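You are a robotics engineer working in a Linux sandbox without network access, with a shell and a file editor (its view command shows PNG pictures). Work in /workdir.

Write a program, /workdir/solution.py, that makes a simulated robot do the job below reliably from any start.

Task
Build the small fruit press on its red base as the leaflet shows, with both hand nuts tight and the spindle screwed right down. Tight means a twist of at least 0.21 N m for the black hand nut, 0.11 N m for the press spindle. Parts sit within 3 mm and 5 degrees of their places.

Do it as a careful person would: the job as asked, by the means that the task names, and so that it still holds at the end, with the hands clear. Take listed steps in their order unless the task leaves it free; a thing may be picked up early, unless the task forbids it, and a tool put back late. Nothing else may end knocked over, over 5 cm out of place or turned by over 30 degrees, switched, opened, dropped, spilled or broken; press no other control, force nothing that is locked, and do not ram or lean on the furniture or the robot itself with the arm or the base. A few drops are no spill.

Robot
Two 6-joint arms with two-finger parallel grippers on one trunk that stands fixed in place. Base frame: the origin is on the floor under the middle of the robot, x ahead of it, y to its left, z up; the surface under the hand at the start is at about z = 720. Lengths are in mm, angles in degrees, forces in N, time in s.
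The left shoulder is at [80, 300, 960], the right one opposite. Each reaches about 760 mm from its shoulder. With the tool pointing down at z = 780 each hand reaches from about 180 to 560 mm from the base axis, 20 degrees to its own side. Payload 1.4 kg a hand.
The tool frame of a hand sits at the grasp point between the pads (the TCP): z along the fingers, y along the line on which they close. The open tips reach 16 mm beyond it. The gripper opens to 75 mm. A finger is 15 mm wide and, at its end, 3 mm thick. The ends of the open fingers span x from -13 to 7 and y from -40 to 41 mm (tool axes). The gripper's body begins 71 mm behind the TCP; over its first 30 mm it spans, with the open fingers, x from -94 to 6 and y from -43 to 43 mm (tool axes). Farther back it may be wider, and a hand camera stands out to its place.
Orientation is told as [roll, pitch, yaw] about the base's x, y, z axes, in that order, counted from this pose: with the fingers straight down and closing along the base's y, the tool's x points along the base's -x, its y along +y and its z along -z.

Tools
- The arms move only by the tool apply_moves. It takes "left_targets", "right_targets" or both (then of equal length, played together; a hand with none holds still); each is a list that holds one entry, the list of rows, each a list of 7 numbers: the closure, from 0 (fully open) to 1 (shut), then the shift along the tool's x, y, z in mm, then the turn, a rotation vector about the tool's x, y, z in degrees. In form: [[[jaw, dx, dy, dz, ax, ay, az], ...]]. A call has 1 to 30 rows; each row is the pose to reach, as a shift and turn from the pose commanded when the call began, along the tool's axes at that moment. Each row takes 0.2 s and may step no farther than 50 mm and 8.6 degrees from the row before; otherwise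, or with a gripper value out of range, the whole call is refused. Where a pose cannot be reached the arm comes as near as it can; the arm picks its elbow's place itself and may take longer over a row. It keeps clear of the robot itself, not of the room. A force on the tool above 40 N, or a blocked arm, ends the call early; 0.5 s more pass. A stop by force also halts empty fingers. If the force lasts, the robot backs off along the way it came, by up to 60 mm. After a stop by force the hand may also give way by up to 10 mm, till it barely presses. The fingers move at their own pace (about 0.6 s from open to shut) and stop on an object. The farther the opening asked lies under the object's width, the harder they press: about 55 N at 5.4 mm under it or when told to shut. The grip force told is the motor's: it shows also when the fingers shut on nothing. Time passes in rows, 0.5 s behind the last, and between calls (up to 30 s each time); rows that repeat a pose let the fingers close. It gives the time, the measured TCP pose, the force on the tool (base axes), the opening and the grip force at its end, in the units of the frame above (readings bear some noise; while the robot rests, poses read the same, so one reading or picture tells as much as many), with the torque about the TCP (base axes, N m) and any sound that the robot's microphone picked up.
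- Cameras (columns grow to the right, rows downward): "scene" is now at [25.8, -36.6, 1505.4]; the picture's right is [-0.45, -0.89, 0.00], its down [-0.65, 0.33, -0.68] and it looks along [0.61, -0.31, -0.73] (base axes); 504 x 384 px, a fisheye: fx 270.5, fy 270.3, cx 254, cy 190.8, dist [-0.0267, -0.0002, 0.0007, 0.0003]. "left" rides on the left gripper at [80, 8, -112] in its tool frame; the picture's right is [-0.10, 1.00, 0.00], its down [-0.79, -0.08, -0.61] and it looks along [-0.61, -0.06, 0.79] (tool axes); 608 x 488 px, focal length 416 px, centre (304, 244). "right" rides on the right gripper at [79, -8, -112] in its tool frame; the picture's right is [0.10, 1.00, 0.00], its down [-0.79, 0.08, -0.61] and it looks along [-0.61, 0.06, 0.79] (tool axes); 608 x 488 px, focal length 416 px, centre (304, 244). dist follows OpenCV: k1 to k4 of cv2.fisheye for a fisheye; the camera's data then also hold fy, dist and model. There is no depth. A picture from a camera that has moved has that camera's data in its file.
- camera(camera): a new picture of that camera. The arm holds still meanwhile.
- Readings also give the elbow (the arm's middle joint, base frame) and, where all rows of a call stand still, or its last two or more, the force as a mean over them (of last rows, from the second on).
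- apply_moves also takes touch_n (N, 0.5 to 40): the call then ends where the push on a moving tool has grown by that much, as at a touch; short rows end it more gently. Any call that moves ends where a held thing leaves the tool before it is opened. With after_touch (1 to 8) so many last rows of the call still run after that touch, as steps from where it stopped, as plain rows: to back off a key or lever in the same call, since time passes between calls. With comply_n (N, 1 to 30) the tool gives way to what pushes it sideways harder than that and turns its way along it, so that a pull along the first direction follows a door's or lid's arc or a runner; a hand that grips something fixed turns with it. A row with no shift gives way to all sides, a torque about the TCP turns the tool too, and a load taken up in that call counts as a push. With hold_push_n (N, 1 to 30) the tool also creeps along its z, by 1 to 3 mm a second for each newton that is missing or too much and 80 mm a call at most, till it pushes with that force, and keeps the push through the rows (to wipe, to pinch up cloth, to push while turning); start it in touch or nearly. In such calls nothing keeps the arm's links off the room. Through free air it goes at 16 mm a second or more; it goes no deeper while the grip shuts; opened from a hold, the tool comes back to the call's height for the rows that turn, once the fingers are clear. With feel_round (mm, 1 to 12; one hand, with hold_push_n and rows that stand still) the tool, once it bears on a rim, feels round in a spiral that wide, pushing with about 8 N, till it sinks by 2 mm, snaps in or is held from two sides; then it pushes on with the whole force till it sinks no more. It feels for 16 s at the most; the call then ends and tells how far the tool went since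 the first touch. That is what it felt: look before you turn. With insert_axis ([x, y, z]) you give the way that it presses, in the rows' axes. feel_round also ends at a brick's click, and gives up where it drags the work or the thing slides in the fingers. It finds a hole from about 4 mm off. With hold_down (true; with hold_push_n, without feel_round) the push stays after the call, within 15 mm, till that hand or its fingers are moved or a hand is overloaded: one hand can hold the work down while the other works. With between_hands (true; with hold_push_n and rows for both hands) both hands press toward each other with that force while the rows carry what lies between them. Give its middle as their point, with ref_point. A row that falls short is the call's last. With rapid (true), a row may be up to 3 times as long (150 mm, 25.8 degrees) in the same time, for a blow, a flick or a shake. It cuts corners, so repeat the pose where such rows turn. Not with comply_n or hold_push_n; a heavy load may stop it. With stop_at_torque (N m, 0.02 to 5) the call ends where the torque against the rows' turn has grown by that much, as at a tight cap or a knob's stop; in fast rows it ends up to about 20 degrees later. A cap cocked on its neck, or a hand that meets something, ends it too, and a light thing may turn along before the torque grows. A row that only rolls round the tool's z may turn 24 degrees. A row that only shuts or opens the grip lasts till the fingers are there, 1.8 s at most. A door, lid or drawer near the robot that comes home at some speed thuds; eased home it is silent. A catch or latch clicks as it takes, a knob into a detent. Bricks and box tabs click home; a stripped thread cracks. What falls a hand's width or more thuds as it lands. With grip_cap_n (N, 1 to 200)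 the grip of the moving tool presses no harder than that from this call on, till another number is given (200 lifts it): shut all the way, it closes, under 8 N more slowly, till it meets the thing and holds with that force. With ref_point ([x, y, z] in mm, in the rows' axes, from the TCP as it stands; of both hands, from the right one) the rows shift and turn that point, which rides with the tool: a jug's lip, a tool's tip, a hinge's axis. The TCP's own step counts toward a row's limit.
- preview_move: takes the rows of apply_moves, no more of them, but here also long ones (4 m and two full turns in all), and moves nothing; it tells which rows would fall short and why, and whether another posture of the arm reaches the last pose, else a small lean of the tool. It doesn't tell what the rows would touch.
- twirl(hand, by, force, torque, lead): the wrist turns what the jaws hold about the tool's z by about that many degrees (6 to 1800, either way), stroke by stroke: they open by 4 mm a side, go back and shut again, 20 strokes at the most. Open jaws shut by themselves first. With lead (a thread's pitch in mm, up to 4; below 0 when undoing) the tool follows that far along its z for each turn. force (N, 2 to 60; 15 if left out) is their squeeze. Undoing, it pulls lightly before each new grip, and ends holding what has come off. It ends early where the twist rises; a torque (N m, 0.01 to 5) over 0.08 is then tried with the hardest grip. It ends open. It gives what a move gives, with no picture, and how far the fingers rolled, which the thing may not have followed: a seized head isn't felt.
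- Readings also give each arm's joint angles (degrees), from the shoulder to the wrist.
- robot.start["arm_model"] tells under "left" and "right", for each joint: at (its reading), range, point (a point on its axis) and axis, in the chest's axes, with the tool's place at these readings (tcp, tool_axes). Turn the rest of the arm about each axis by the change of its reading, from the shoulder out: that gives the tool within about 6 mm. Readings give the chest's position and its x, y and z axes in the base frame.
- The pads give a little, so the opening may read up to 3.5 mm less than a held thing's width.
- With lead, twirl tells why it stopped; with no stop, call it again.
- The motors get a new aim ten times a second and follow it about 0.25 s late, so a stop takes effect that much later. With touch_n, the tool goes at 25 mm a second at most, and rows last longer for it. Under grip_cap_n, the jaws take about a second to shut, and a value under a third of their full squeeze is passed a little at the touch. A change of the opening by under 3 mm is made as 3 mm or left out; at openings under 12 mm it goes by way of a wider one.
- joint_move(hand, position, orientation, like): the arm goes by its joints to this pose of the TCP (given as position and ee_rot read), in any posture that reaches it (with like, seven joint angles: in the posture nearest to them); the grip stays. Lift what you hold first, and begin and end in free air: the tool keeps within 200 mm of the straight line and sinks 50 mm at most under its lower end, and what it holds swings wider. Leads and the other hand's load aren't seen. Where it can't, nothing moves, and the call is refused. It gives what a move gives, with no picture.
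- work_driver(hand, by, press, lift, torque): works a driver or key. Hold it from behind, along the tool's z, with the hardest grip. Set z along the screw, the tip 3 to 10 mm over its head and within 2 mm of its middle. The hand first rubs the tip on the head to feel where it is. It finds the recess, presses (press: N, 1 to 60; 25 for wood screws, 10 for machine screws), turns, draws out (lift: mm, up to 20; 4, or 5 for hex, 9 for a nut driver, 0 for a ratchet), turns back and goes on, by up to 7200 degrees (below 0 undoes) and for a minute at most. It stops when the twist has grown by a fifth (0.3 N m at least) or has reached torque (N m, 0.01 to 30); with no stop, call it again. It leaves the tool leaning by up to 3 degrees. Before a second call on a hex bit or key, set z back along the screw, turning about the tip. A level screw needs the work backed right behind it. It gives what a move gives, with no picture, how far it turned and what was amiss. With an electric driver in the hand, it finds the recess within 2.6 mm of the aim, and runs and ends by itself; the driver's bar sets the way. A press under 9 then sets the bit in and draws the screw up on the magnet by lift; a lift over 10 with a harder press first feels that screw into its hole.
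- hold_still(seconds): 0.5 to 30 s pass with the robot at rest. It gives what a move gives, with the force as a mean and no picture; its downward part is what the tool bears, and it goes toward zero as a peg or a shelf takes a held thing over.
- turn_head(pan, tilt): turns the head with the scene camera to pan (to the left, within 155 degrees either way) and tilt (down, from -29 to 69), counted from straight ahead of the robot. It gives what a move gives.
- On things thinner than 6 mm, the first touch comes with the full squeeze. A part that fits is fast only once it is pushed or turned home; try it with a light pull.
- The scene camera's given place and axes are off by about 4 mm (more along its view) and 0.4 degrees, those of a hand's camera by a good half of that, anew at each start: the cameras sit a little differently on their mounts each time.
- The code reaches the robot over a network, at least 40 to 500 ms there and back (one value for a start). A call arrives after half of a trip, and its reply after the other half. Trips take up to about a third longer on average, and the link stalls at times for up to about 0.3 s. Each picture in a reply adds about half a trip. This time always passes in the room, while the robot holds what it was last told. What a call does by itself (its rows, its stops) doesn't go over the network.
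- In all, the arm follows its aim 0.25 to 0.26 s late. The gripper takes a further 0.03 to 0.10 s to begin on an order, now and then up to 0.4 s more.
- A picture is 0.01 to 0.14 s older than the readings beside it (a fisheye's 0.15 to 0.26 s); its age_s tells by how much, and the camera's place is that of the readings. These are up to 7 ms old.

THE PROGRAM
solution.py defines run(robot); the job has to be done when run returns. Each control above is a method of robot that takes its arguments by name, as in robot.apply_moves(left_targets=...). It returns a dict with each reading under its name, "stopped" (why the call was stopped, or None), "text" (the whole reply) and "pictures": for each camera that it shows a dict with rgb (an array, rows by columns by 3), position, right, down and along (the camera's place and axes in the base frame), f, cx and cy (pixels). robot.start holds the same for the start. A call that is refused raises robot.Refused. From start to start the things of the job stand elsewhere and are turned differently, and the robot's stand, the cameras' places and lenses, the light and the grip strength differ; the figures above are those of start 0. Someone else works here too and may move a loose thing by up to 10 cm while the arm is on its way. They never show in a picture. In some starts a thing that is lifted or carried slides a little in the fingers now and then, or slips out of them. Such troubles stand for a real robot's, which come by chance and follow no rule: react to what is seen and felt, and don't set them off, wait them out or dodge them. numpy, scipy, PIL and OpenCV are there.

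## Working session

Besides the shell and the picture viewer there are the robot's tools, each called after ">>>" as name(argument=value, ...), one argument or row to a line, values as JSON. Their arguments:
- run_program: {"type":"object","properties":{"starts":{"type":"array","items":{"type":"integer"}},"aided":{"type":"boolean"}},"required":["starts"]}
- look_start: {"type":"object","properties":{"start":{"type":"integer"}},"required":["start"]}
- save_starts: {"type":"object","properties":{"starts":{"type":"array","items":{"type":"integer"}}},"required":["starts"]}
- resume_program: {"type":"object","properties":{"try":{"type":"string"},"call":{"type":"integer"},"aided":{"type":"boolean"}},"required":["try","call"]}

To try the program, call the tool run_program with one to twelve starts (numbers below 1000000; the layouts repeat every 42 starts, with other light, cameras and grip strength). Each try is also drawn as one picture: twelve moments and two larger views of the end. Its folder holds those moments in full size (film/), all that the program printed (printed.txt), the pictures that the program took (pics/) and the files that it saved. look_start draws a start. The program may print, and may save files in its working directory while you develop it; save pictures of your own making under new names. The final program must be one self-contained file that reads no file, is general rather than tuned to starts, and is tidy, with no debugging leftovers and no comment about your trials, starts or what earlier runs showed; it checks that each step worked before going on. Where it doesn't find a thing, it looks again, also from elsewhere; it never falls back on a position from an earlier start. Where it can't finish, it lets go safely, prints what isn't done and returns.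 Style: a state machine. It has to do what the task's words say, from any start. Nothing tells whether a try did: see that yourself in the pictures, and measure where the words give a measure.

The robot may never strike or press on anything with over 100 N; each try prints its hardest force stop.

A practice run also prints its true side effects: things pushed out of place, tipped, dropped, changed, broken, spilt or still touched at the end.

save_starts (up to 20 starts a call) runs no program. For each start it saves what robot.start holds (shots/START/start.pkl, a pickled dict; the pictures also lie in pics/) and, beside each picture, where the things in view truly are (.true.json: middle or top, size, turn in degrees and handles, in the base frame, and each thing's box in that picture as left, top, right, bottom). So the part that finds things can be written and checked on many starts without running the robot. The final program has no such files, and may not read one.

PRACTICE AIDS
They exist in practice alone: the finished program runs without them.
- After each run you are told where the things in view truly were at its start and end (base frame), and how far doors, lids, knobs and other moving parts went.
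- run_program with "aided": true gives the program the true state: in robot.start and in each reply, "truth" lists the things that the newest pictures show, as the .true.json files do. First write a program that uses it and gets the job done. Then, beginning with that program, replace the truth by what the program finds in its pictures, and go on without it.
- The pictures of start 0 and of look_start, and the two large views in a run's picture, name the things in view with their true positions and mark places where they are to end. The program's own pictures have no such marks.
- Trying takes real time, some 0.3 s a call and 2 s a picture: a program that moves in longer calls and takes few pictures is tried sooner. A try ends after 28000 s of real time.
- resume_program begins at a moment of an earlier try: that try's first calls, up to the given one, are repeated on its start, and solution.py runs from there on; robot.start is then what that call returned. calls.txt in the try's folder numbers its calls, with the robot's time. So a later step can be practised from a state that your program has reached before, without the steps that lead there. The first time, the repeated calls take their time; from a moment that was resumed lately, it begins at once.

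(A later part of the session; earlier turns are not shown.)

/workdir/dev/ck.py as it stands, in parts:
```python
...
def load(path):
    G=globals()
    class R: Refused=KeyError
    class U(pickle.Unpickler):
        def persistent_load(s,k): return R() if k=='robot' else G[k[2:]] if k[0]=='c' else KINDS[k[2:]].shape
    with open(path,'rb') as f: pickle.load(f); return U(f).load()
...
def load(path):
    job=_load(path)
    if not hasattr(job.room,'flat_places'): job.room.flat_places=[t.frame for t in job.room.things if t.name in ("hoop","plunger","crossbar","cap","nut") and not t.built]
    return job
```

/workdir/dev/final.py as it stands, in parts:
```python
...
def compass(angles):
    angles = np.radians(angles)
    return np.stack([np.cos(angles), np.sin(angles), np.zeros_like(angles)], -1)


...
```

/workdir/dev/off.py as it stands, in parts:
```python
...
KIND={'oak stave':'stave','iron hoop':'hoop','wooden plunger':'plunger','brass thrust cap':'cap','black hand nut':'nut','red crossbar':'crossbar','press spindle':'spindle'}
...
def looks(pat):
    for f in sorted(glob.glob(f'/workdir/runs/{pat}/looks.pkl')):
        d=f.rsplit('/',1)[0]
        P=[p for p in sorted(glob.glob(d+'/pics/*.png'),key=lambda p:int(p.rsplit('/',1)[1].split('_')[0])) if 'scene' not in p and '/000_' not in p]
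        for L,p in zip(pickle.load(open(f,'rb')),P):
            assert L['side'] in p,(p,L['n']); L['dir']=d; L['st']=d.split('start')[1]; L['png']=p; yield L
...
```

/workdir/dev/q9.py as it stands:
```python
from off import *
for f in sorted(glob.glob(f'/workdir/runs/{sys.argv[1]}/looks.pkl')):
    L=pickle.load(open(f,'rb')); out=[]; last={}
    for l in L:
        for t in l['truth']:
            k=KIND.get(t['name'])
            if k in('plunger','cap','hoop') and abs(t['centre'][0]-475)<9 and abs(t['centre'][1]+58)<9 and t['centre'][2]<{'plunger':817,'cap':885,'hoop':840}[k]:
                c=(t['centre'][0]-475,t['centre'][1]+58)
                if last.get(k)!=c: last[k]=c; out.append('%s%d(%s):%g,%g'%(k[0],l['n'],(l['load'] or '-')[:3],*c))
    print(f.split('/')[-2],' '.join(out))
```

```bash
cd /workdir/runs; grep -h "CHECK hoop" 03[124578]*/log.txt | tr -d '[]' | awk '{printf "%.1f ", sqrt($4*$4+$5*$5)}'; echo; for s in 42 49 46 48; do echo == $s; awk '/MOVE plunger/{p=1} /MOVE crossbar/{p=0} p' 038_start$s/log.txt | grep -e centre -e CHECK\  -e peck -e "HELD" -e "fit plunger" -e creep | sed 's/  */ /g' | awk '/creep/{c=$0; next} /HELD/{h=$0; next} /centre/{if(c!="")print c; c=""; if(h!="")print h; h=""} /peck/{h=""} /fit plunger/{next} {print}' | cut -c1-70 | cut -d' ' -f2- | paste -sd'|' | cut -c1-1100; done
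```

```text
1.3 2.3 2.7 3.1 3.2 1.4 0.9 0.5 1.1 1.3 1.7 0.5 2.0 3.3 0.7 0.6 2.5 0.7 1.4 1.0 0.9 2.5 0.5 1.0 1.8 1.3 1.1 1.4 0.2 0.8 1.6 1.3 0.3 1.1 2.4 2.2 1.5 1.9 2.2 2.3 2.1 2.2 2.6 0.6 0.7 
== 42
peck [0. 0.] [-4.36 0.26 11.99 0.05 0.98 0.01] [0.9 1.6 0.3]|creep [-4.65 1.3 -0.8 ] [1.7 1.6 5.7]|HELD [0.64 0.03 0.55] 0 est 0.37 op 27.0|centre [-1.35 -0.69 0.88 -0.13 0.28 -0.04]|centre [ 1.61 0.35 1.64 0.23 -0.27 -0.02]|centre [-1.23 -0.33 1.19 -0.05 0.22 -0.13]|centre [ 1.19 0.44 1.85 0.23 -0.16 0.07]|HELD [-0.26 0.47 -0.11] 0 est 0.22 op 27.0|centre [ 2.89 -0.19 -0.16 -0.03 -0.56 0.13]|centre [ 0.3 0.53 0.18 0.09 -0.11 0.15]|CHECK plunger [ 1.89 1.08 0.79 0.08 -0.28 -0. ] [102] [0.9]|CHECK plunger [ 0.64 0.76 1.56 0. -0.43 0. ] [85] [0.92]|peck [0. 0.] [-1.87 -0.71 -1.3 -0.21 0.92 -0.11] [ 4.4 -3. 1.1]|creep [-1.7 -0.88 -1.86] [-1.6 0.8 2. ]|HELD [-0.36 1.27 2.25] 0 est 0.3 op 28.8|centre [-1.57 1.93 -0.58 -0.17 0.19 -0.1 ]|centre [ 0.1 1.12 -0.48 -0.03 0.11 0.07]|centre [-0.1 0.61 0.22 -0.12 0.11 -0.14]|CHECK cap [ 0.1 1.96 -0.53 -0.24 0.35 -0. ] [41] [0.95]
== 49
peck [0. 0.] [-5.28 -0.75 13.93 -0.03 1.02 -0.23] [ 0.5 1.2 -1.6]|creep [-5.03 -1.52 -0.69] [-1.1 -0.2 1.8]|HELD [ 0.84 0.03 -0.35] 0 est 0.07 op 27.0|centre [ 0.92 -0.32 3.08 0.1 -0.15 -0.14]|centre [ 1.73 -1.15 1.58 -0.33 -0.31 -0.03]|centre [-1.22 0.57 0.43 0.16 0.26 -0.03]|centre [ 0.43 -1.38 1.78 -0.23 -0.12 -0.1 ]|HELD [-0.26 0.87 0.3 ] 0 est 0.29 op 27.0|centre [ 2.34 1.48 0.37 0.21 -0.1 0.13]|centre [ 1.41 -0.74 0.95 -0.13 -0.13 -0. ]|centre [ 1.13 -0.26 1.23 0.05 -0.14 -0.02]|CHECK plunger [ 0.58 -0.43 1.73 0.02 -0.09 -0. ] [94] [0.9]|peck [0. 0.] [-5.95 0.41 -0.33 -0.05 1.44 -0.1 ] [1.6 0.7 0.9]|creep [-3.26 0.11 -2.08] [ 0.8 -0.7 3.1]|HELD [-2.27 -0.69 2.28] 0 est 0.16 op 28.5|centre [-0.86 0.74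 2.79 0.14 -0.01 0.09]|centre [-1.06 -0.29 -1.27 -0.04 0.31 -0.17]|centre [ 0.02 0.24 -0.57 0.09 -0.1 -0. ]|CHECK cap [-0.59 -0.09 -0.81 0.19 0.39 0. ] [49] [0.86]
== 46
peck [0. 0.] [-3.39 0.49 12.34 0.39 0.81 -0.05] [-5.4 -2.6 -3. ]|creep [-1.92 0.05 -1.11] [1.4 0. 4.5]|HELD [ 0.9 -0.25 0.4 ] 1 est 0.58 op 26.9|centre [-2.33 0.14 0.3 -0.03 0.77 0.01]|centre [ 0.2 0.63 0.48 0.05 0.09 -0.02]|CHECK plunger [-1.42 0.59 0.44 0.08 -0.25 -0. ] [115] [0.94]|peck [0. 0.] [-3.51 -1.01 -0.12 -0.29 0.85 -0.07] [-4.5 -1.6 0. ]|creep [-1.04 -0.45 -1.28] [1. 0.4 5.4]|HELD [-0.88 -0.11 0.73] 0 est 0.41 op 28.5|centre [-1.56 0.8 -0.25 0.23 0.95 0.14]|centre [-0.62 -0.36 0.42 -0.08 0.24 -0.2 ]|centre [-0.41 0.09 0.48 -0.04 0.05 0.12]|CHECK cap [-0.68 0.67 -1.28 -0.24 0.17 0. ] [37] [0.93]
== 48
peck [0. 0.] [-4.43 0.25 14.1 0.06 0.85 -0.08] [-0.5 -0.6 -0.5]|creep [-4.34 0.3 -1.12] [-4.4 -2.8 0.8]|HELD [0.08 0.65 0.25] 1 est 0.32 op 26.9|centre [-2.32 0.22 1.58 0.01 0.71 -0. ]|centre [ 1.45 -0.39 2.45 -0.01 -0.15 -0.13]|centre [ 0.72 -0.82 1.84 -0.1 -0.15 -0.16]|centre [ 0.66 0.11 1.13 -0.11 -0.14 -0.16]|CHECK plunger [ 1.33 -0.13 1.74 0.03 0.12 0. ] [107] [0.94]|peck [0. 0.] [-2.57 -0.04 -0.27 -0.2 0.97 -0.11] [ 2.1 -2.5 0.1]|creep [-1.85 0.26 -2.06] [0. 0. 2.8]|HELD [-0.35 1.15 1.82] 1 est 0.12 op 28.8|centre [ 0.3 1.65 0.55 0.06 -0.44 -0.03]|centre [-0.09 1.72 -0.26 0.1 0.03 0.05]|centre [ 0.19 1.48 -0.34 0.11 0.13 0.15]|centre [ 1.1 0.92 -0.35 -0.01 -0.19 0.34]|HELD [-0.69 0.81 0.09] 0 est 0.14 op 28.8|centre [-0.42 0.35 -0.47 0.02 0.12 -0.2 ]|CHECK cap [-0.17 0.73 0.05 -0.08 -0.03 0. ] [49] [0.96]
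```

```bash
cd /workdir/runs; for d in 03[1245]*; do v=$(grep -h "CHECK hoop" $d/log.txt | tr -d '[]' | awk '{printf "%.1f(%s,%s) ", sqrt($4*$4+$5*$5),$4,$5}'); [ -n "$v" ] && echo "$d $v"; done > /tmp/h.txt; cd ../dev; python3 q9.py '03[1245]*' | sed 's/ [pc][0-9].*//' > /tmp/h2.txt; join /tmp/h.txt /tmp/h2.txt | cut -c1-120; python3 - <<'E'
from off import *
C=[]
for f in sorted(glob.glob('/workdir/runs/03[478]*/looks.pkl')):
    L=pickle.load(open(f,'rb')); S={}
    for l in L[-40:]:
        for t in l['truth']:
            c=np.array(t['centre'])
            if KIND.get(t['name'])=='stave' and c[2]==796:
                a=round(np.degrees(np.arctan2(c[1]+58,c[0]-475))/36)*36; S[a]=c[:2]-64*compass(float(a))[:2]
    C+=list(S.values())
print(np.mean(C,0),np.std(C,0),len(C))
E
```

```text
031_start17 1.3(0.98,0.88) h413(-):0,1
032_start19 2.3(-2.25,0.18) h437(-):-2,-1
032_start22 2.7(1.62,2.16) 3.1(-0.32,3.12)
032_start23 3.2(2.78,1.61) h382(-):1,3
032_start24 1.4(-0.08,1.41) h404(-):-1,1
032_start26 0.9(-0.89,0.23) h396(-):-1,-1
032_start27 0.5(-0.41,0.19) h394(-):-1,-1
032_start29 1.1(0.6,0.91) h448(-):0,1
032_start30 1.3(-1.32,-0.14) h405(-):-2,-1
034_start31 1.7(-1.61,-0.62) h406(-):-1,-2
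034_start32 0.5(0.45,-0.24) h444(-):0,0
034_start33 2.0(-2.03,-0.14) h439(-):-2,-2
034_start34 3.3(-2.49,-2.18) h416(-):-2,-4
034_start35 0.7(-0.52,-0.48) h396(-):0,-1
034_start36 0.6(0.47,0.32) h419(-):0,0
034_start38 2.5(2.26,1.07) h409(-):1,2
035_start20 0.7(0.01,-0.68) h391(-):0,-1
035_start21 1.4(0.95,1.02) h403(-):0,1
035_start22 1.0(0.18,0.95) h440(-):-1,0
035_start28 0.9(-0.58,-0.73) h402(-):-1,-2
035_start31 2.5(2.04,1.43) h392(-):1,2
035_start37 0.5(0.11,-0.49) h421(-):0,-1
035_start38 1.0(-0.96,0.12) h450(-):-2,-1
035_start39 1.8(1.68,0.68) h405(-):1,1
[475.04 -58.16] [1.37 0.61] 233
```

```bash
cd /workdir/runs;  f(){ awk -v n=$2 -v m=$3 '/ MOVE /{k++} k>=n&&k<=m' 038_start$1/log.txt | grep -v -e route -e CHECKPOINT -e exam -e " base " -e creep | sed 's/  */ /g' | cut -c1-200; }; echo == 47; f 47 5 5 | tail -n +8; f 47 6 6 | head -8;  f 47 10 15 | grep -e MOVE -e TROUBLE -e STOCK -e TRUE -e " fit " -e TEXT -e STOP | cut -c1-330
```

```text
== 47
401 opening 30.1
403 STATE bring t 377.6 call 196
411 HELD [ -1.11 -1.18 -14.02] 2 est 0.42 op 30.1
413 load stave [ 7.95 -0.05 14.31 0.13 -0.62 -0.06] [63] [0.97] op 30.1
 -> f023
413 SLID
413 hover [ 2.14 -2.84 41.45 -0.36 -1.01 -0.2 ]
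413 STATE regrip t 384.8 call 199
413 REGRIP
419 HELD [-4.06 -1.11 2.33] 0 est 0.34 op 30.1
421 load stave [ 0.68 -0.14 -0.75 -0.07 -0.44 0.01] [63] [0.97] op 30.1
 -> f024
421 hover [ -1.07 0.41 107.8 -0.03 -0.08 0.15]
426 HELD [-3.18 -0.02 1.92] 0 est 0.04 op 30.1
428 load stave [ 0.8 -0.14 -0.87 0.02 0.22 -0.02] [35] [1.] op 30.1
 -> f025
428 hover [-1.58 -0. 17.95 -0.26 0.63 0.1 ]
440 STATE choose t 409.5 call 213
442 MOVE stave right 8.81 (31, 25) [359. 119.88 728. ] 0.0 [399.97 -50.45 746. ] final
442 STATE fetch t 409.5 call 213
449 fit stave [ 0.36 -0.4 -1.44 0. -0.04 0.18] [73] [0.99]
 -> f026
451 fit stave [-0.9 -0.72 1.25 -0.16 -0.04 -0.42] [65] [0.9]
 -> f027
453 grasp err [ 0.2 -0.1 1.23 0.07 0.16 0.11]
454 opening 30.1
629 MOVE stave right 6.79 (12, 25) [379.36 123.67 746. ] 0.0 [412.54 -12.95 746. ] final
633 fit stave [-7.13 7. 2.3 0.14 -0.16 0.63] [28] [0.24]
633 TROUBLE the stave is not where it was
765 STOCK missing [] [('sta', 486, 125, 728, 0), ('cro', 304, -58, 719, 1), ('hoo', 365, -364, 719, 2), ('plu', 576, -350, 719, 2), ('nut', 475, 235, 725, 2), ('nut', 418, 208, 726, 2), ('spi', 546, 2
769 MOVE stave right -20.75 (12, 135) [ 657. -135.96 731.92] 88.81 False shift
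800 fit stave [-3.94 2.09 -0.47 -1.42 -1.5 0.92] [34] [0.4]
800 TROUBLE the stave is not where it was
958 STOCK missing ['stave'] [('sta', 486, 125, 728, 0), ('cro', 304, -58, 719, 1), ('hoo', 365, -364, 720, 3), ('plu', 576, -349, 719, 2), ('nut', 474, 235, 726, 1), ('nut', 417, 208, 726, 2), ('spi',
958 TRUE [('stave', 411, -58, 796, 0, 0), ('stave', 431, -52, 796, 9, 0), ('stave', 455, -119, 796, 72, 0), ('stave', 455, 3, 796, 108, 0), ('stave', 494, -119, 796, -72, 0), ('stave', 495, 2, 796, 72
1107 STOCK missing [] [('sta', 486, 125, 728, 0), ('sta', 486, 125, 728, 1), ('cro', 304, -58, 719, 1), ('hoo', 365, -364, 720, 2), ('plu', 576, -350, 719, 2), ('nut', 474, 234, 726, 1), ('nut', 418, 
1108 MOVE stave left 4.53 (31, 20) [486.08 125.63 728. ] 0.0 [412.54 -12.95 746. ] final
1126 fit stave [ 0. 0. 0. 0. -0. 0.] [0] [0.]
1129 fit stave [-0.07 -0.37 0. -0.07 0.01 0. ] [16] [1.]
1149 STATE fit t 851.8 call 411
1169 fit stave [-0.07 0.09 -1.33 0.02 0.15 0.05] [70] [0.97]
1169 MOVE stave left 5.61 (12, 30) [486.95 125.23 728. ] 0.0 [411.83 -88.18 746. ] final
1174 fit stave [ -0.36 -14.92 -2.85 0.42 -0.23 -0.16] [43] [0.52]
1174 TROUBLE the stave is not where it was
1277 STOCK missing ['stave'] [('cro', 304, -58, 719, 1), ('hoo', 365, -364, 719, 2), ('plu', 576, -349, 719, 2), ('nut', 474, 235, 726, 1), ('nut', 418, 208, 726, 2), ('spi', 546, 226, 725, -1), ('cap
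1277 TRUE [('stave', 411, -58, 796, 0, 0), ('stave', 423, -20, 796, -36, 0), ('stave', 431, -52, 796, 9, 0), ('stave', 455, -119, 796, 72, 0), ('stave', 455, 2, 796, 108, 0), ('stave', 494, -119, 796,
1472 STOCK missing [] [('cro', 304, -58, 719, 1), ('hoo', 365, -364, 719, 2), ('plu', 576, -350, 719, 2), ('nut', 474, 235, 726, 1), ('nut', 418, 208, 726, 2), ('spi', 546, 226, 726, -1), ('cap', 358,
1473 MOVE stave left -132.77 (12, 50) [674.68 84.69 722.67] 89.58 [411.83 -88.18 746. ] final
1473 TROUBLE the stave is out of reach
1576 STOCK missing ['stave'] [('cro', 304, -58, 719, 1), ('hoo', 365, -364, 719, 3), ('plu', 576, -349, 719, 2), ('nut', 474, 235, 726, 1), ('nut', 418, 208, 726, 2), ('spi', 547, 226, 725, -1), ('cap
1576 TRUE [('stave', 411, -58, 796, 0, 0), ('stave', 423, -20, 796, -36, 0), ('stave', 431, -52, 796, 9, 0), ('stave', 455, -119, 796, 72, 0), ('stave', 455, 2, 796, 108, 0), ('stave', 494, -119, 796,
1776 STOCK missing ['stave'] [('cro', 304, -58, 719, 1), ('hoo', 365, -364, 719, 3), ('plu', 576, -350, 719, 2), ('nut', 474, 235, 726, 1), ('nut', 418, 208, 726, 2), ('spi', 546, 226, 726, -1), ('cap
1776 TRUE [('stave', 411, -58, 796, 0, 0), ('stave', 423, -20, 796, -36, 0), ('stave', 431, -52, 796, 9, 0), ('stave', 455, -119, 796, 72, 0), ('stave', 455, 2, 796, 108, 0), ('stave', 494, -119, 796,
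1963 STOCK missing ['stave'] [('cro', 304, -58, 719, 1), ('hoo', 365, -364, 719, 2), ('plu', 576, -350, 719, 2), ('nut', 475, 235, 725, 2), ('nut', 418, 208, 726, 2), ('spi', 547, 226, 725, -1), ('cap
1963 TRUE [('stave', 411, -58, 796, 0, 0), ('stave', 423, -20, 796, -36, 0), ('stave', 431, -52, 796, 9, 0), ('stave', 455, -119, 796, 72, 0), ('stave', 455, 2, 796, 108, 0), ('stave', 494, -119, 796,
```

```bash
cd /workdir/runs; for s in 44 49 46; do echo == $s; awk '/MOVE spindle/{p=1} /STATE let_go/{p=0} p' 038_start$s/log.txt | grep -e " fit spindle" -e "load " -e landed -e turned -e "grasp" -e HELD -e SLID -e MOVE | sed 's/  */ /g' | cut -d' ' -f2- | cut -c1-90; done
```

```text
== 44
MOVE spindle left 4.86 (28, 45) [657.79 243.41 726.02] 0.0 [482.42 -56.28 890.3 ] final
fit spindle [ 5.41 -1.55 -3.4 0.03 -0.64 0.85] [66] [0.67]
fit spindle [-0.99 0.91 0.85 -0.06 -0.1 -0.29] [67] [0.73]
grasp err [ 1.45 -0.16 0.01 -0.23 0. 0.15]
load spindle [ 0.68 -0.31 1.85 -0.18 0.56 0.03] [50] [0.58] op 26.9
fit spindle [ 1.27 0.92 2.45 -0.03 0.29 -0.09] [34] [0.49]
landed [0. 0.] [-1.56 0.88 18.35 0.01 -0.07 0.03] [ 1.2 -2.1 2.9]
load spindle [-1.67 -0.19 -0.02 -0. -0.69 -0.01] [48] [0.59] op 26.9
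landed [0. 0.] [-0.63 0.76 21.01 -0.2 -0.12 0.14] [-1. 0.7 0. ]
load spindle [-1.44 -0.22 -0.08 -0.03 -0.89 -0.05] [53] [0.65] op 26.9
landed [-0.2 -0.4] [-2.37 1.88 21.11 -0.07 -0.12 0.04] [-0.6 0.1 -0.4]
load spindle [-2.36 -0.4 -0.01 -0.07 0.44 0.04] [52] [0.64] op 26.9
landed [0.4 0.6] [ 0.81 1.57 21.19 -0.13 -0.49 -0.02] [-4.4 4.4 -2.9]
load spindle [ 1.26 -0.52 0.54 -0.23 0.42 0.07] [55] [0.63] op 26.9
landed [-0.8 0.4] [-1.67 -0.99 19. -0.27 -0.42 -0.32] [ 1.8 -1.4 3. ]
load spindle [ 1.09 -0.47 0.32 -0.18 0.83 0.06] [61] [0.7] op 26.9
landed [ 0.8 -0.4] [ 0.26 1.13 18.66 -0.15 -0.51 0.17] [-2.4 2.5 0. ]
load spindle [ 1.06 -0.47 -0.15 -0.24 0.9 0.02] [60] [0.69] op 26.9
landed [-0.6 -0.8] [-1.36 0.87 19.22 -0.21 -0.35 -0.09] [-0.3 -1.9 1.4]
load spindle [ 1.33 -0.26 1.09 -0.16 3.02 0.02] [58] [0.67] op 26.9
SLID
landed [-0.2 1. ] [-3.57 1.58 17.91 0.22 -0.29 0.18] [ 0.2 -1.3 1.8]
load spindle [ 0.61 -0.17 -0.76 -0.3 0.63 0.02] [62] [0.7] op 26.9
landed [ 0.4 -1. ] [ 3.25 -1.3 6.65 0.05 -1.07 0.36] [ 2.5 -3. 3.1]
turned 5.14 pulled [ 3.89 -1.16 7.81 0.11 -0.13 -0.13] [ 1.1 -1.9 -4.5]
== 49
MOVE spindle left 4.44 (28, 45) [516.62 214.83 726.01] 0.0 [469.88 -59.03 890.3 ] final
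fit spindle [ 8.78 -0.88 -4.81 -0.01 -0.68 -0.26] [71] [0.72]
fit spindle [-0.9 0.64 1.47 0.02 0.18 0.25] [60] [0.67]
grasp err [ 0.38 -0.31 0.3 -0.01 0.05 0. ]
load spindle [ 0.46 -0.58 -0.45 0.24 1.55 -0.16] [49] [0.63] op 27.0
fit spindle [-1.52 1.2 2.35 -0.14 -0.46 0.05] [37] [0.52]
landed [0. 0.] [-1.16 1.87 19.61 -0.42 -0.14 -0.23] [ 0. -1.2 1.8]
load spindle [ 0.45 -0.44 -0.65 0.27 1.93 -0.2 ] [53] [0.72] op 27.0
landed [0. 0.] [ 0.53 1.39 19.67 -0.12 -0.14 -0.02] [ 0.8 -1.9 2.7]
load spindle [ 0.91 -0.53 -0.24 0.18 3.11 -0.12] [44] [0.61] op 27.0
SLID
landed [-0.2 -0.4] [ 1.26 -1.62 8.12 -0.38 -0.75 -0. ] [ 2.5 -1.1 2.3]
turned 6.32 pulled [ 5.74 -1.76 15.97 0.78 -1.42 -0.14] [-0.7 -0.5 -3.7]
load spindle [ 0.17 0.25 -0.04 -0.1 -0.51 0.07] [41] [0.57] op 27.0
landed [0.4 0.6] [-3.16 4.95 19.28 0.18 -0.37 0.13] [ 0.9 -0.4 1.8]
load spindle [ 0.26 0.25 -0.55 -0.08 -0.65 0.07] [42] [0.59] op 27.0
landed [-0.8 0.4] [-2.6 1.66 19.01 -0.03 -0.4 0.05] [-4.7 5.3 -2.1]
load spindle [-0.5 0.37 -2.36 -0.12 -0.18 0.05] [37] [0.53] op 26.6
landed [ 0.8 -0.4] [ 0.56 -0.48 12.91 -0.41 -0.33 0.25] [ 0. -0.6 1.3]
turned 11.59 pulled [ 2.04 -1.78 21.06 0.32 -0.84 0.28] [ 6. -4. -0.3]
load spindle [ 0.02 -0.05 -0.79 -0.09 -1.12 0.01] [43] [0.58] op 26.6
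landed [-0.6 -0.8] [ 1.16 -1.19 12.25 -0.41 -0.68 0.28] [ 0.1 -2.1 3.5]
turned 11.07 pulled [ 5.25 1.42 26.66 0.93 -1.45 0.21] [-1.8 1.5 -3.3]
load spindle [-0.14 -0.11 -1.26 0.17 -0.23 -0.09] [44] [0.61] op 26.6
landed [-0.2 1. ] [-2.16 2.64 23.73 -0.24 -0.29 -0.06] [ 0.4 -1.4 2. ]
load spindle [-0.24 -0.17 -1.52 0.03 -0.1 -0.07] [42] [0.58] op 26.6
landed [ 0.4 -1. ] [ 0.21 -1.7 12.67 -0.45 -0.45 -0.08] [ 1.8 -2.6 1.9]
turned 10.36 pulled [ 3.71 -2.21 13.14 -0.06 -0.16 0.32] [-0.4 -0.6 -6.9]
== 46
MOVE spindle left 4.19 (28, 45) [552.18 211.41 726.07] 0.0 [471.58 -54.25 890.3 ] final
fit spindle [ 4.29 -0.34 -2.55 -0.05 -0.49 -0.04] [68] [0.69]
fit spindle [-0.56 0.01 0.87 0. -0.18 0.2 ] [68] [0.75]
grasp err [1.42 0.34 0.02 0.12 0.12 0.13]
load spindle [ 4.09 -0.41 3.7 0.21 0.23 -0.11] [59] [0.66] op 26.9
SLID
fit spindle [-0.01 -0.1 -0.89 -0.02 0.04 -0.01] [26] [0.32]
landed [0. 0.] [-2.05 1.01 15.89 -0.2 -0.22 0.1 ] [ 0.7 -0.1 1.4]
turned 14.28 pulled [10.49 -0.01 27.36 0.75 -1.5 0.21] [-1.6 1.4 -2.9]
load spindle [-0.4 0.24 -1.17 -0.03 4.57 0. ] [53] [0.72] op 26.9
SLID
landed [0. 0.] [-5.04 1.83 16.99 -0.09 -0.31 -0.17] [ 1.6 -0.8 2.3]
load spindle [-0.03 0.01 -0.25 -0.01 0.14 -0.01] [52] [0.7] op 26.9
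landed [-0.2 -0.4] [-0.13 -0.38 5.87 -0.57 -0.48 0.23] [ 1.1 -1.3 1.6]
turned 2.87 pulled [2.32 0.43 5.52 0.14 0.32 0.23] [-1.3 -0.7 -5.9]
```

```bash
cd /workdir; ls; wc -l src/*
```

```text
__pycache__
dev
mk.sh
pics
runs
shots
solution.py
src
start0
    83 src/a_geom.py
   111 src/b_shape.py
   193 src/c_parts.py
   199 src/d_view.py
   169 src/e_chain.py
   408 src/f_arm.py
   257 src/g_plan.py
   317 src/h_hand.py
   204 src/i_screw.py
   325 src/j_survey.py
   326 src/k_job.py
  2592 total
```

```bash
cd /workdir; cat src/k_job.py
```

```text
# ---------------------------------------------------------------- the job

POCKET_ORDER = (36, -36, 108, -108, 180, 0, 72, -72, 144, -144)
LOOSE_FITS = ("hoop", "plunger", "cap")


class Step:
    """A part that is to go to a seat, in one of the given turns."""

    def __init__(self, name, seat, turns=()):
        self.name, self.seat, self.turns = name, seat, turns
        self.thing, self.tries = None, 0

    def rate(self, arm, thing):
        return rate_places(arm, thing, spun(self.seat, self.turns)) if self.turns else rate_turns(arm, thing, self.seat, FIRST_TURN)

    def filled_by(self, thing):
        return np.linalg.norm((thing.frame - self.seat)[:3, 3]) < 3.5 and not thing.fallen


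def leaflet(base):
    steps = [Step("stave", base @ upright(0, 0, FLOOR, angle) @ pose(POCKET_RADIUS * X), HALVES) for angle in POCKET_ORDER]
    return steps + [Step("hoop", base @ pose((FLOOR + 82.7) * Z), range(0, 360, 36)),
                    Step("plunger", base @ pose(FLOOR * Z), ROUND),
                    Step("cap", base @ pose((FLOOR + STEM_TOP) * Z), ROUND),
                    Step("crossbar", base @ upright(0, 0, SHOULDER, 90), HALVES),
                    Step("nut", base @ pose((0, POST, SHOULDER + BAR_HEIGHT))),
                    Step("nut", base @ pose((0, -POST, SHOULDER + BAR_HEIGHT))),
                    Step("spindle", base @ pose(170.3 * Z))]


class Job:
    """The state machine: each state does its work, checks it, and gives the next state."""

    def __init__(self, robot):
        self.robot, self.room = robot, Room()
        self.arms = [Arm(robot, side, self.room) for side in ("left", "right")]
        self.arms[0].partner, self.arms[1].partner = self.arms[::-1]
        self.steps, self.troubles = [], []
        self.plan = self.failed = self.loss = None
        self.dice = np.random.default_rng(0)

    def run(self, state):
        while state:
            LOG('STATE', state.__name__, 't', self.robot.t, 'call', self.robot.n)
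            try:
                state = state()
            except (Trouble, self.robot.Refused) as trouble:
                LOG('TROUBLE', trouble)
                self.troubles.append(str(trouble))
                self.failed = self.failed if state == self.recover else state
                state = self.recover if len(self.troubles) < 16 else self.give_up

    @property
    def step(self):
        return self.steps[0]

    def alone(self, arm):
        arm.partner.park()
        return arm

    def rating(self, thing):
        """Rates for an arm all the free seats that the thing may go to; the sooner due, the better."""
        def rate(arm):
            seats, merits = zip(*(step.rate(arm, thing) for step in self.steps if step.name == thing.name))
            return sum(seats, []), np.vstack([merit - 3 * rank for rank, merit in enumerate(merits)])
        return rate

    def adopt(self, plan):
        """Takes up a plan, and the step that its seat belongs to."""
        self.plan = plan
        if plan.final:
            self.steps.sort(key=lambda step: np.linalg.norm((step.seat - plan.seat)[:3, 3]) > 1)

    def find_base(self):
        for arm in self.arms:
            arm.park()
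        for pan, tilt in ((-5, 58), (10, 54), (-20, 54), (0, 46)):
            self.robot.turn_head(pan=pan, tilt=tilt)
            base = find_base(View(self.robot.camera(camera="scene")["pictures"]["scene"]))
            if base is not None:
                self.room.set_base(base)
                self.steps = leaflet(base)
                return self.calibrate
        self.troubles.append("the red base is not in sight")
        return self.give_up

    def calibrate(self):
        """First from above, then, once the parts' places are known, also from low down."""
        for arm in self.arms:
            self.alone(arm).calibrate(4 if self.room.clutter else 14)
        SAVE('cal', self.robot, self)
        return self.survey if self.room.clutter else self.choose

    def survey(self):
        """Looks over the table, and closely where a part was lost; again from other sides while a part is missing."""
        step, close, shots = self.step, [], []
        for arm in self.arms:
            arm.park()
            arm.set_opening(75)
        for arm in self.arms:
            if self.loss is not None and np.linalg.norm((self.loss - arm.chain.points[0])[:2]) < 620:
                self.alone(arm)
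                close += [shoot(arm, np.r_[self.loss[:2], TABLE + 20], yaw, 310) for yaw in (-45, 0, 45)]
        for yaw in (0, 40, -40):
            for arm in self.arms[::-1]:
                self.alone(arm)
                shots = shots[-13:] + [shoot(arm, carry(self.room.base.frame, (*spot, 0)), yaw) for spot in SURVEY_SPOTS[arm.side]]
            missing = Survey(self.room, close + shots, bool(self.plan)).take_stock([step.name for step in self.steps], close and step.name)
            STOCK(self, missing)
            if not missing:
                break
        parts, self.loss, self.room.clutter = self.room.loose(step.name), None, 0.0
        if not parts:
            self.troubles.append(f"no {step.name} is in sight")
            return self.give_up
        if not self.plan:
            self.room.flat_places = [thing.frame for thing in self.room.things
                                     if thing.name in ("hoop", "plunger", "crossbar", "cap", "nut")]
            return self.calibrate
        for part in parts:
            if step.turns and step.filled_by(part):
                step.thing = part
                return self.tick_off
        return self.choose

    def choose(self):
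        """Picks the part, the arm and the grip for the step. A fallen part goes first.

        One that is awkward to bring goes by way of a free place, or of the other hand.
        """
        if not self.steps:
            return self.finish
        name = self.step.name
        parts = self.room.loose(name)
        fallen = [part for part in parts if part.fallen]
        if not parts:
            return self.survey
        if name == "stave" and not fallen:
            plan = plan_staves(self.arms, parts, [step.seat for step in self.steps if step.name == name][:len(parts)])[0]
        else:
            plan = best_of(plan_move(self.arms, part, self.rating(part)) for part in fallen or parts)
        thing, rate = plan.thing, self.rating(plan.thing)
        if plan.merit < 10 and name not in ("stave", "spindle"):
            plan = best_of([plan, plan_shift(self.arms, thing, rate)])
        if plan.merit < -18:
            plan = best_of([plan] + [plan_relay(arm, thing, rate, self.dice) for arm in self.arms])
        LOG('MOVE', name, plan.arm.side, plan.merit, plan.grip and (plan.grip.width, plan.grip.tilt), plan.thing.frame[:3, 3], lean_of(plan.thing.frame), plan.seat is not None and plan.seat[:3, 3], 'final' if plan.final else 'shift')
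        if plan.merit < -40:
            raise Trouble(f"the {name} is out of reach")
        self.adopt(plan)
        return self.fetch

    def fetch(self):
        arm = self.alone(self.plan.arm)
        take(self.plan)
        arm.go(arm.column(arm.tool, 30), 10)
        return self.after_taking()

    def after_taking(self):
        return self.bring if self.plan.final else self.hand_over if self.plan.seat is None else self.shift

    def shift(self):
        set_down(self.plan.arm, self.plan.seat)
        return self.choose

    def hand_over(self):
        giver = self.plan.arm
        plan = present(giver, self.rating(giver.load), self.dice)
        take(plan)
        self.adopt(plan)
        release(giver)
        giver.park()
        return self.bring

    def bring(self):
        plan, name = self.plan, self.step.name
        self.step.tries += 1
        view = hover(plan.arm, plan.seat, KINDS[name].rim + 7)
        if self.step.tries < 4 and holds_badly(plan.arm, plan.seat):
            return self.regrip
        if name == "cap":
            plunger = self.room.named("plunger")[0]
            fit = fit_thing(plan.arm, view, plunger, [2, 2, 1, 0.3, 0.3, 0.01])
            if fit.share[0] > 0.6:
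                plunger.frame = plunger.frame @ twist(fit.x)
                plan.seat = pose(carry(plunger.frame, STEM_TOP * Z), plan.seat[:3, :3])
        elif name == "crossbar" or name in THREAD_START:
            cross_check(plan.arm, plan.seat)
        return self.fit

    def regrip(self):
        LOG('REGRIP')
        set_down(self.plan.arm, resting_place(self.plan.arm))
        return self.choose

    def fit(self):
        plan, name = self.plan, self.step.name
        if name in THREAD_START:
            start_thread(plan.arm, plan.seat)
        elif name == "stave":
            insert_stave(plan.arm, plan.seat)
        else:
            insert(plan.arm, plan.seat, 3.0 * (name == "crossbar"))
        if name in LOOSE_FITS:
            plan.seat = pose(self.step.seat[:3, 3], plan.seat[:3, :3])
            centre(plan.arm, plan.seat)
        return self.let_go

    def let_go(self):
        self.step.thing = self.plan.thing
        release(self.plan.arm)
        return self.after_placing()

    def after_placing(self):
        return {"nut": self.screw_nut, "spindle": self.screw_spindle}.get(self.step.name, self.check)

    def check(self):
        """Looks if the part sits right down in the middle of its seat. If not, it is set in anew."""
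        plan, thing = self.plan, self.step.thing
        astray = 2.0 if thing.name in LOOSE_FITS and self.step.tries < 4 else 3.5
        for yaw in (None, 0, 35, -35):
            if yaw is not None:
                plan.arm.travel(plan.arm.lookout(carry(plan.seat, thing.shape.points.mean(0)), yaw, 25, 260))
            view = plan.arm.look()
            plan.arm.sight_base(view)
            thing.frame = plan.seat
            fit = fit_thing(plan.arm, view, thing, [2, 2, 6, 2, 2, 2], 0 if yaw is None else 25)
            LOG('CHECK', thing.name, fit.x, fit.found, fit.share)
            if fit.found[0] >= 20 and fit.share[0] > 0.7:
                if np.linalg.norm(fit.x[:2]) < astray and abs(fit.x[2]) < 3.5 and np.abs(fit.x[3:]).max() < 4:
                    return self.tick_off
                if yaw is not None:
                    thing.frame, plan.turn, self.step.thing = plan.seat @ twist(fit.x), 0, None
                    self.troubles.append(f"the {thing.name} does not sit right")
                    return self.fetch if self.step.tries < 5 else self.give_up
        self.step.thing = None
        raise Trouble(f"the {thing.name} is not in its place")

    def screw_nut(self):
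        self.plan, sweep = plan_strokes(self.arms, self.step.thing, self.step.seat)
        LOG('SCREW', self.plan.arm.side, self.plan.grip.tilt, sweep, self.plan.merit)
        self.alone(self.plan.arm)
        run_nut_down(self.plan, sweep)
        return self.tick_off

    def screw_spindle(self):
        SAVE('crank', self.robot, self)
        crank = Crank(self.arms, self.step.thing, self.step.seat)
        self.alone(crank.arm).set_opening(0)
        crank.gauge()
        for _ in range(3):
            tight = crank.turn()
            crank.gauge()
            if tight and crank.height < 3:
                return self.tick_off
        raise Trouble("the spindle does not get tight")

    def inspect(self):
        """Looks from up to three sides if the part is still on its thread."""
        arm, step = self.alone(self.plan.arm), self.step
        for yaw in (0, 35, -35):
            arm.travel(arm.lookout(step.seat[:3, 3] + step.thing.shape.middle, yaw, 30, 230))
            if gauge(arm, step.thing, step.seat, 5) is not None:
                return self.after_placing()
        step.thing, self.loss = None, step.seat[:3, 3]
        raise Trouble(f"the {step.name} has come off its thread")

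    def tick_off(self):
        self.steps.pop(0).thing.built = True
        for arm in self.arms:
            arm.snags.clear()
        SAVE(f's{len(self.steps)}', self.robot, self)
        return self.choose

    def recover(self):
        """Frees the hands and picks the work up again where the state of things allows."""
        if not self.plan:
            return self.failed
        arm = self.plan.arm
        if arm.load and not grips(arm):
            arm.load, self.loss = None, arm.tool[:3, 3]
        arm.partner.load = None
        for hand in (arm.partner, arm):
            hand.relax()
            if hand.grip and not hand.load and hand.clearance(hand.joints, others=hand.others)[0] < 15:
                hand.set_opening(max(hand.opening, hand.grip.width) + hand.grip.spare)
                hand.back_off()
        if arm.load:
            self.alone(arm)
            clear = KINDS[arm.load.name].rim + 8
            if self.failed == self.fit and creep(arm, self.plan.seat, 4 * Z, 1.5 * Z, clear)[2] < clear - 4:
                return self.let_go
            return self.regrip if self.failed in (self.bring, self.fit, self.shift) else self.after_taking()
        if not self.steps:
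            return self.finish
        if self.step.thing:
            return self.inspect if self.step.name in THREAD_START else self.check
        for hand in (arm, arm.partner):
            hand.withdraw()
        self.room.clutter = CLUTTER
        return self.survey

    def give_up(self):
        """Puts down what is held, clears the hands away and tells what is left undone."""
        for arm in self.arms:
            for action in (self.unload, Arm.park):
                try:
                    action(arm)
                except (Trouble, self.robot.Refused) as trouble:
                    self.troubles.append(str(trouble))
        print("Not done:", ", ".join(step.name for step in self.steps) or "the whole press")
        print("Last troubles:", "; ".join(self.troubles[-3:]))

    def unload(self, arm):
        if arm.load and self.plan.seat is None:
            put_back(arm)
        elif arm.load:
            set_down(arm, resting_place(arm))

    def finish(self):
        for arm in self.arms:
            arm.park()
        print("The press is built.")
```

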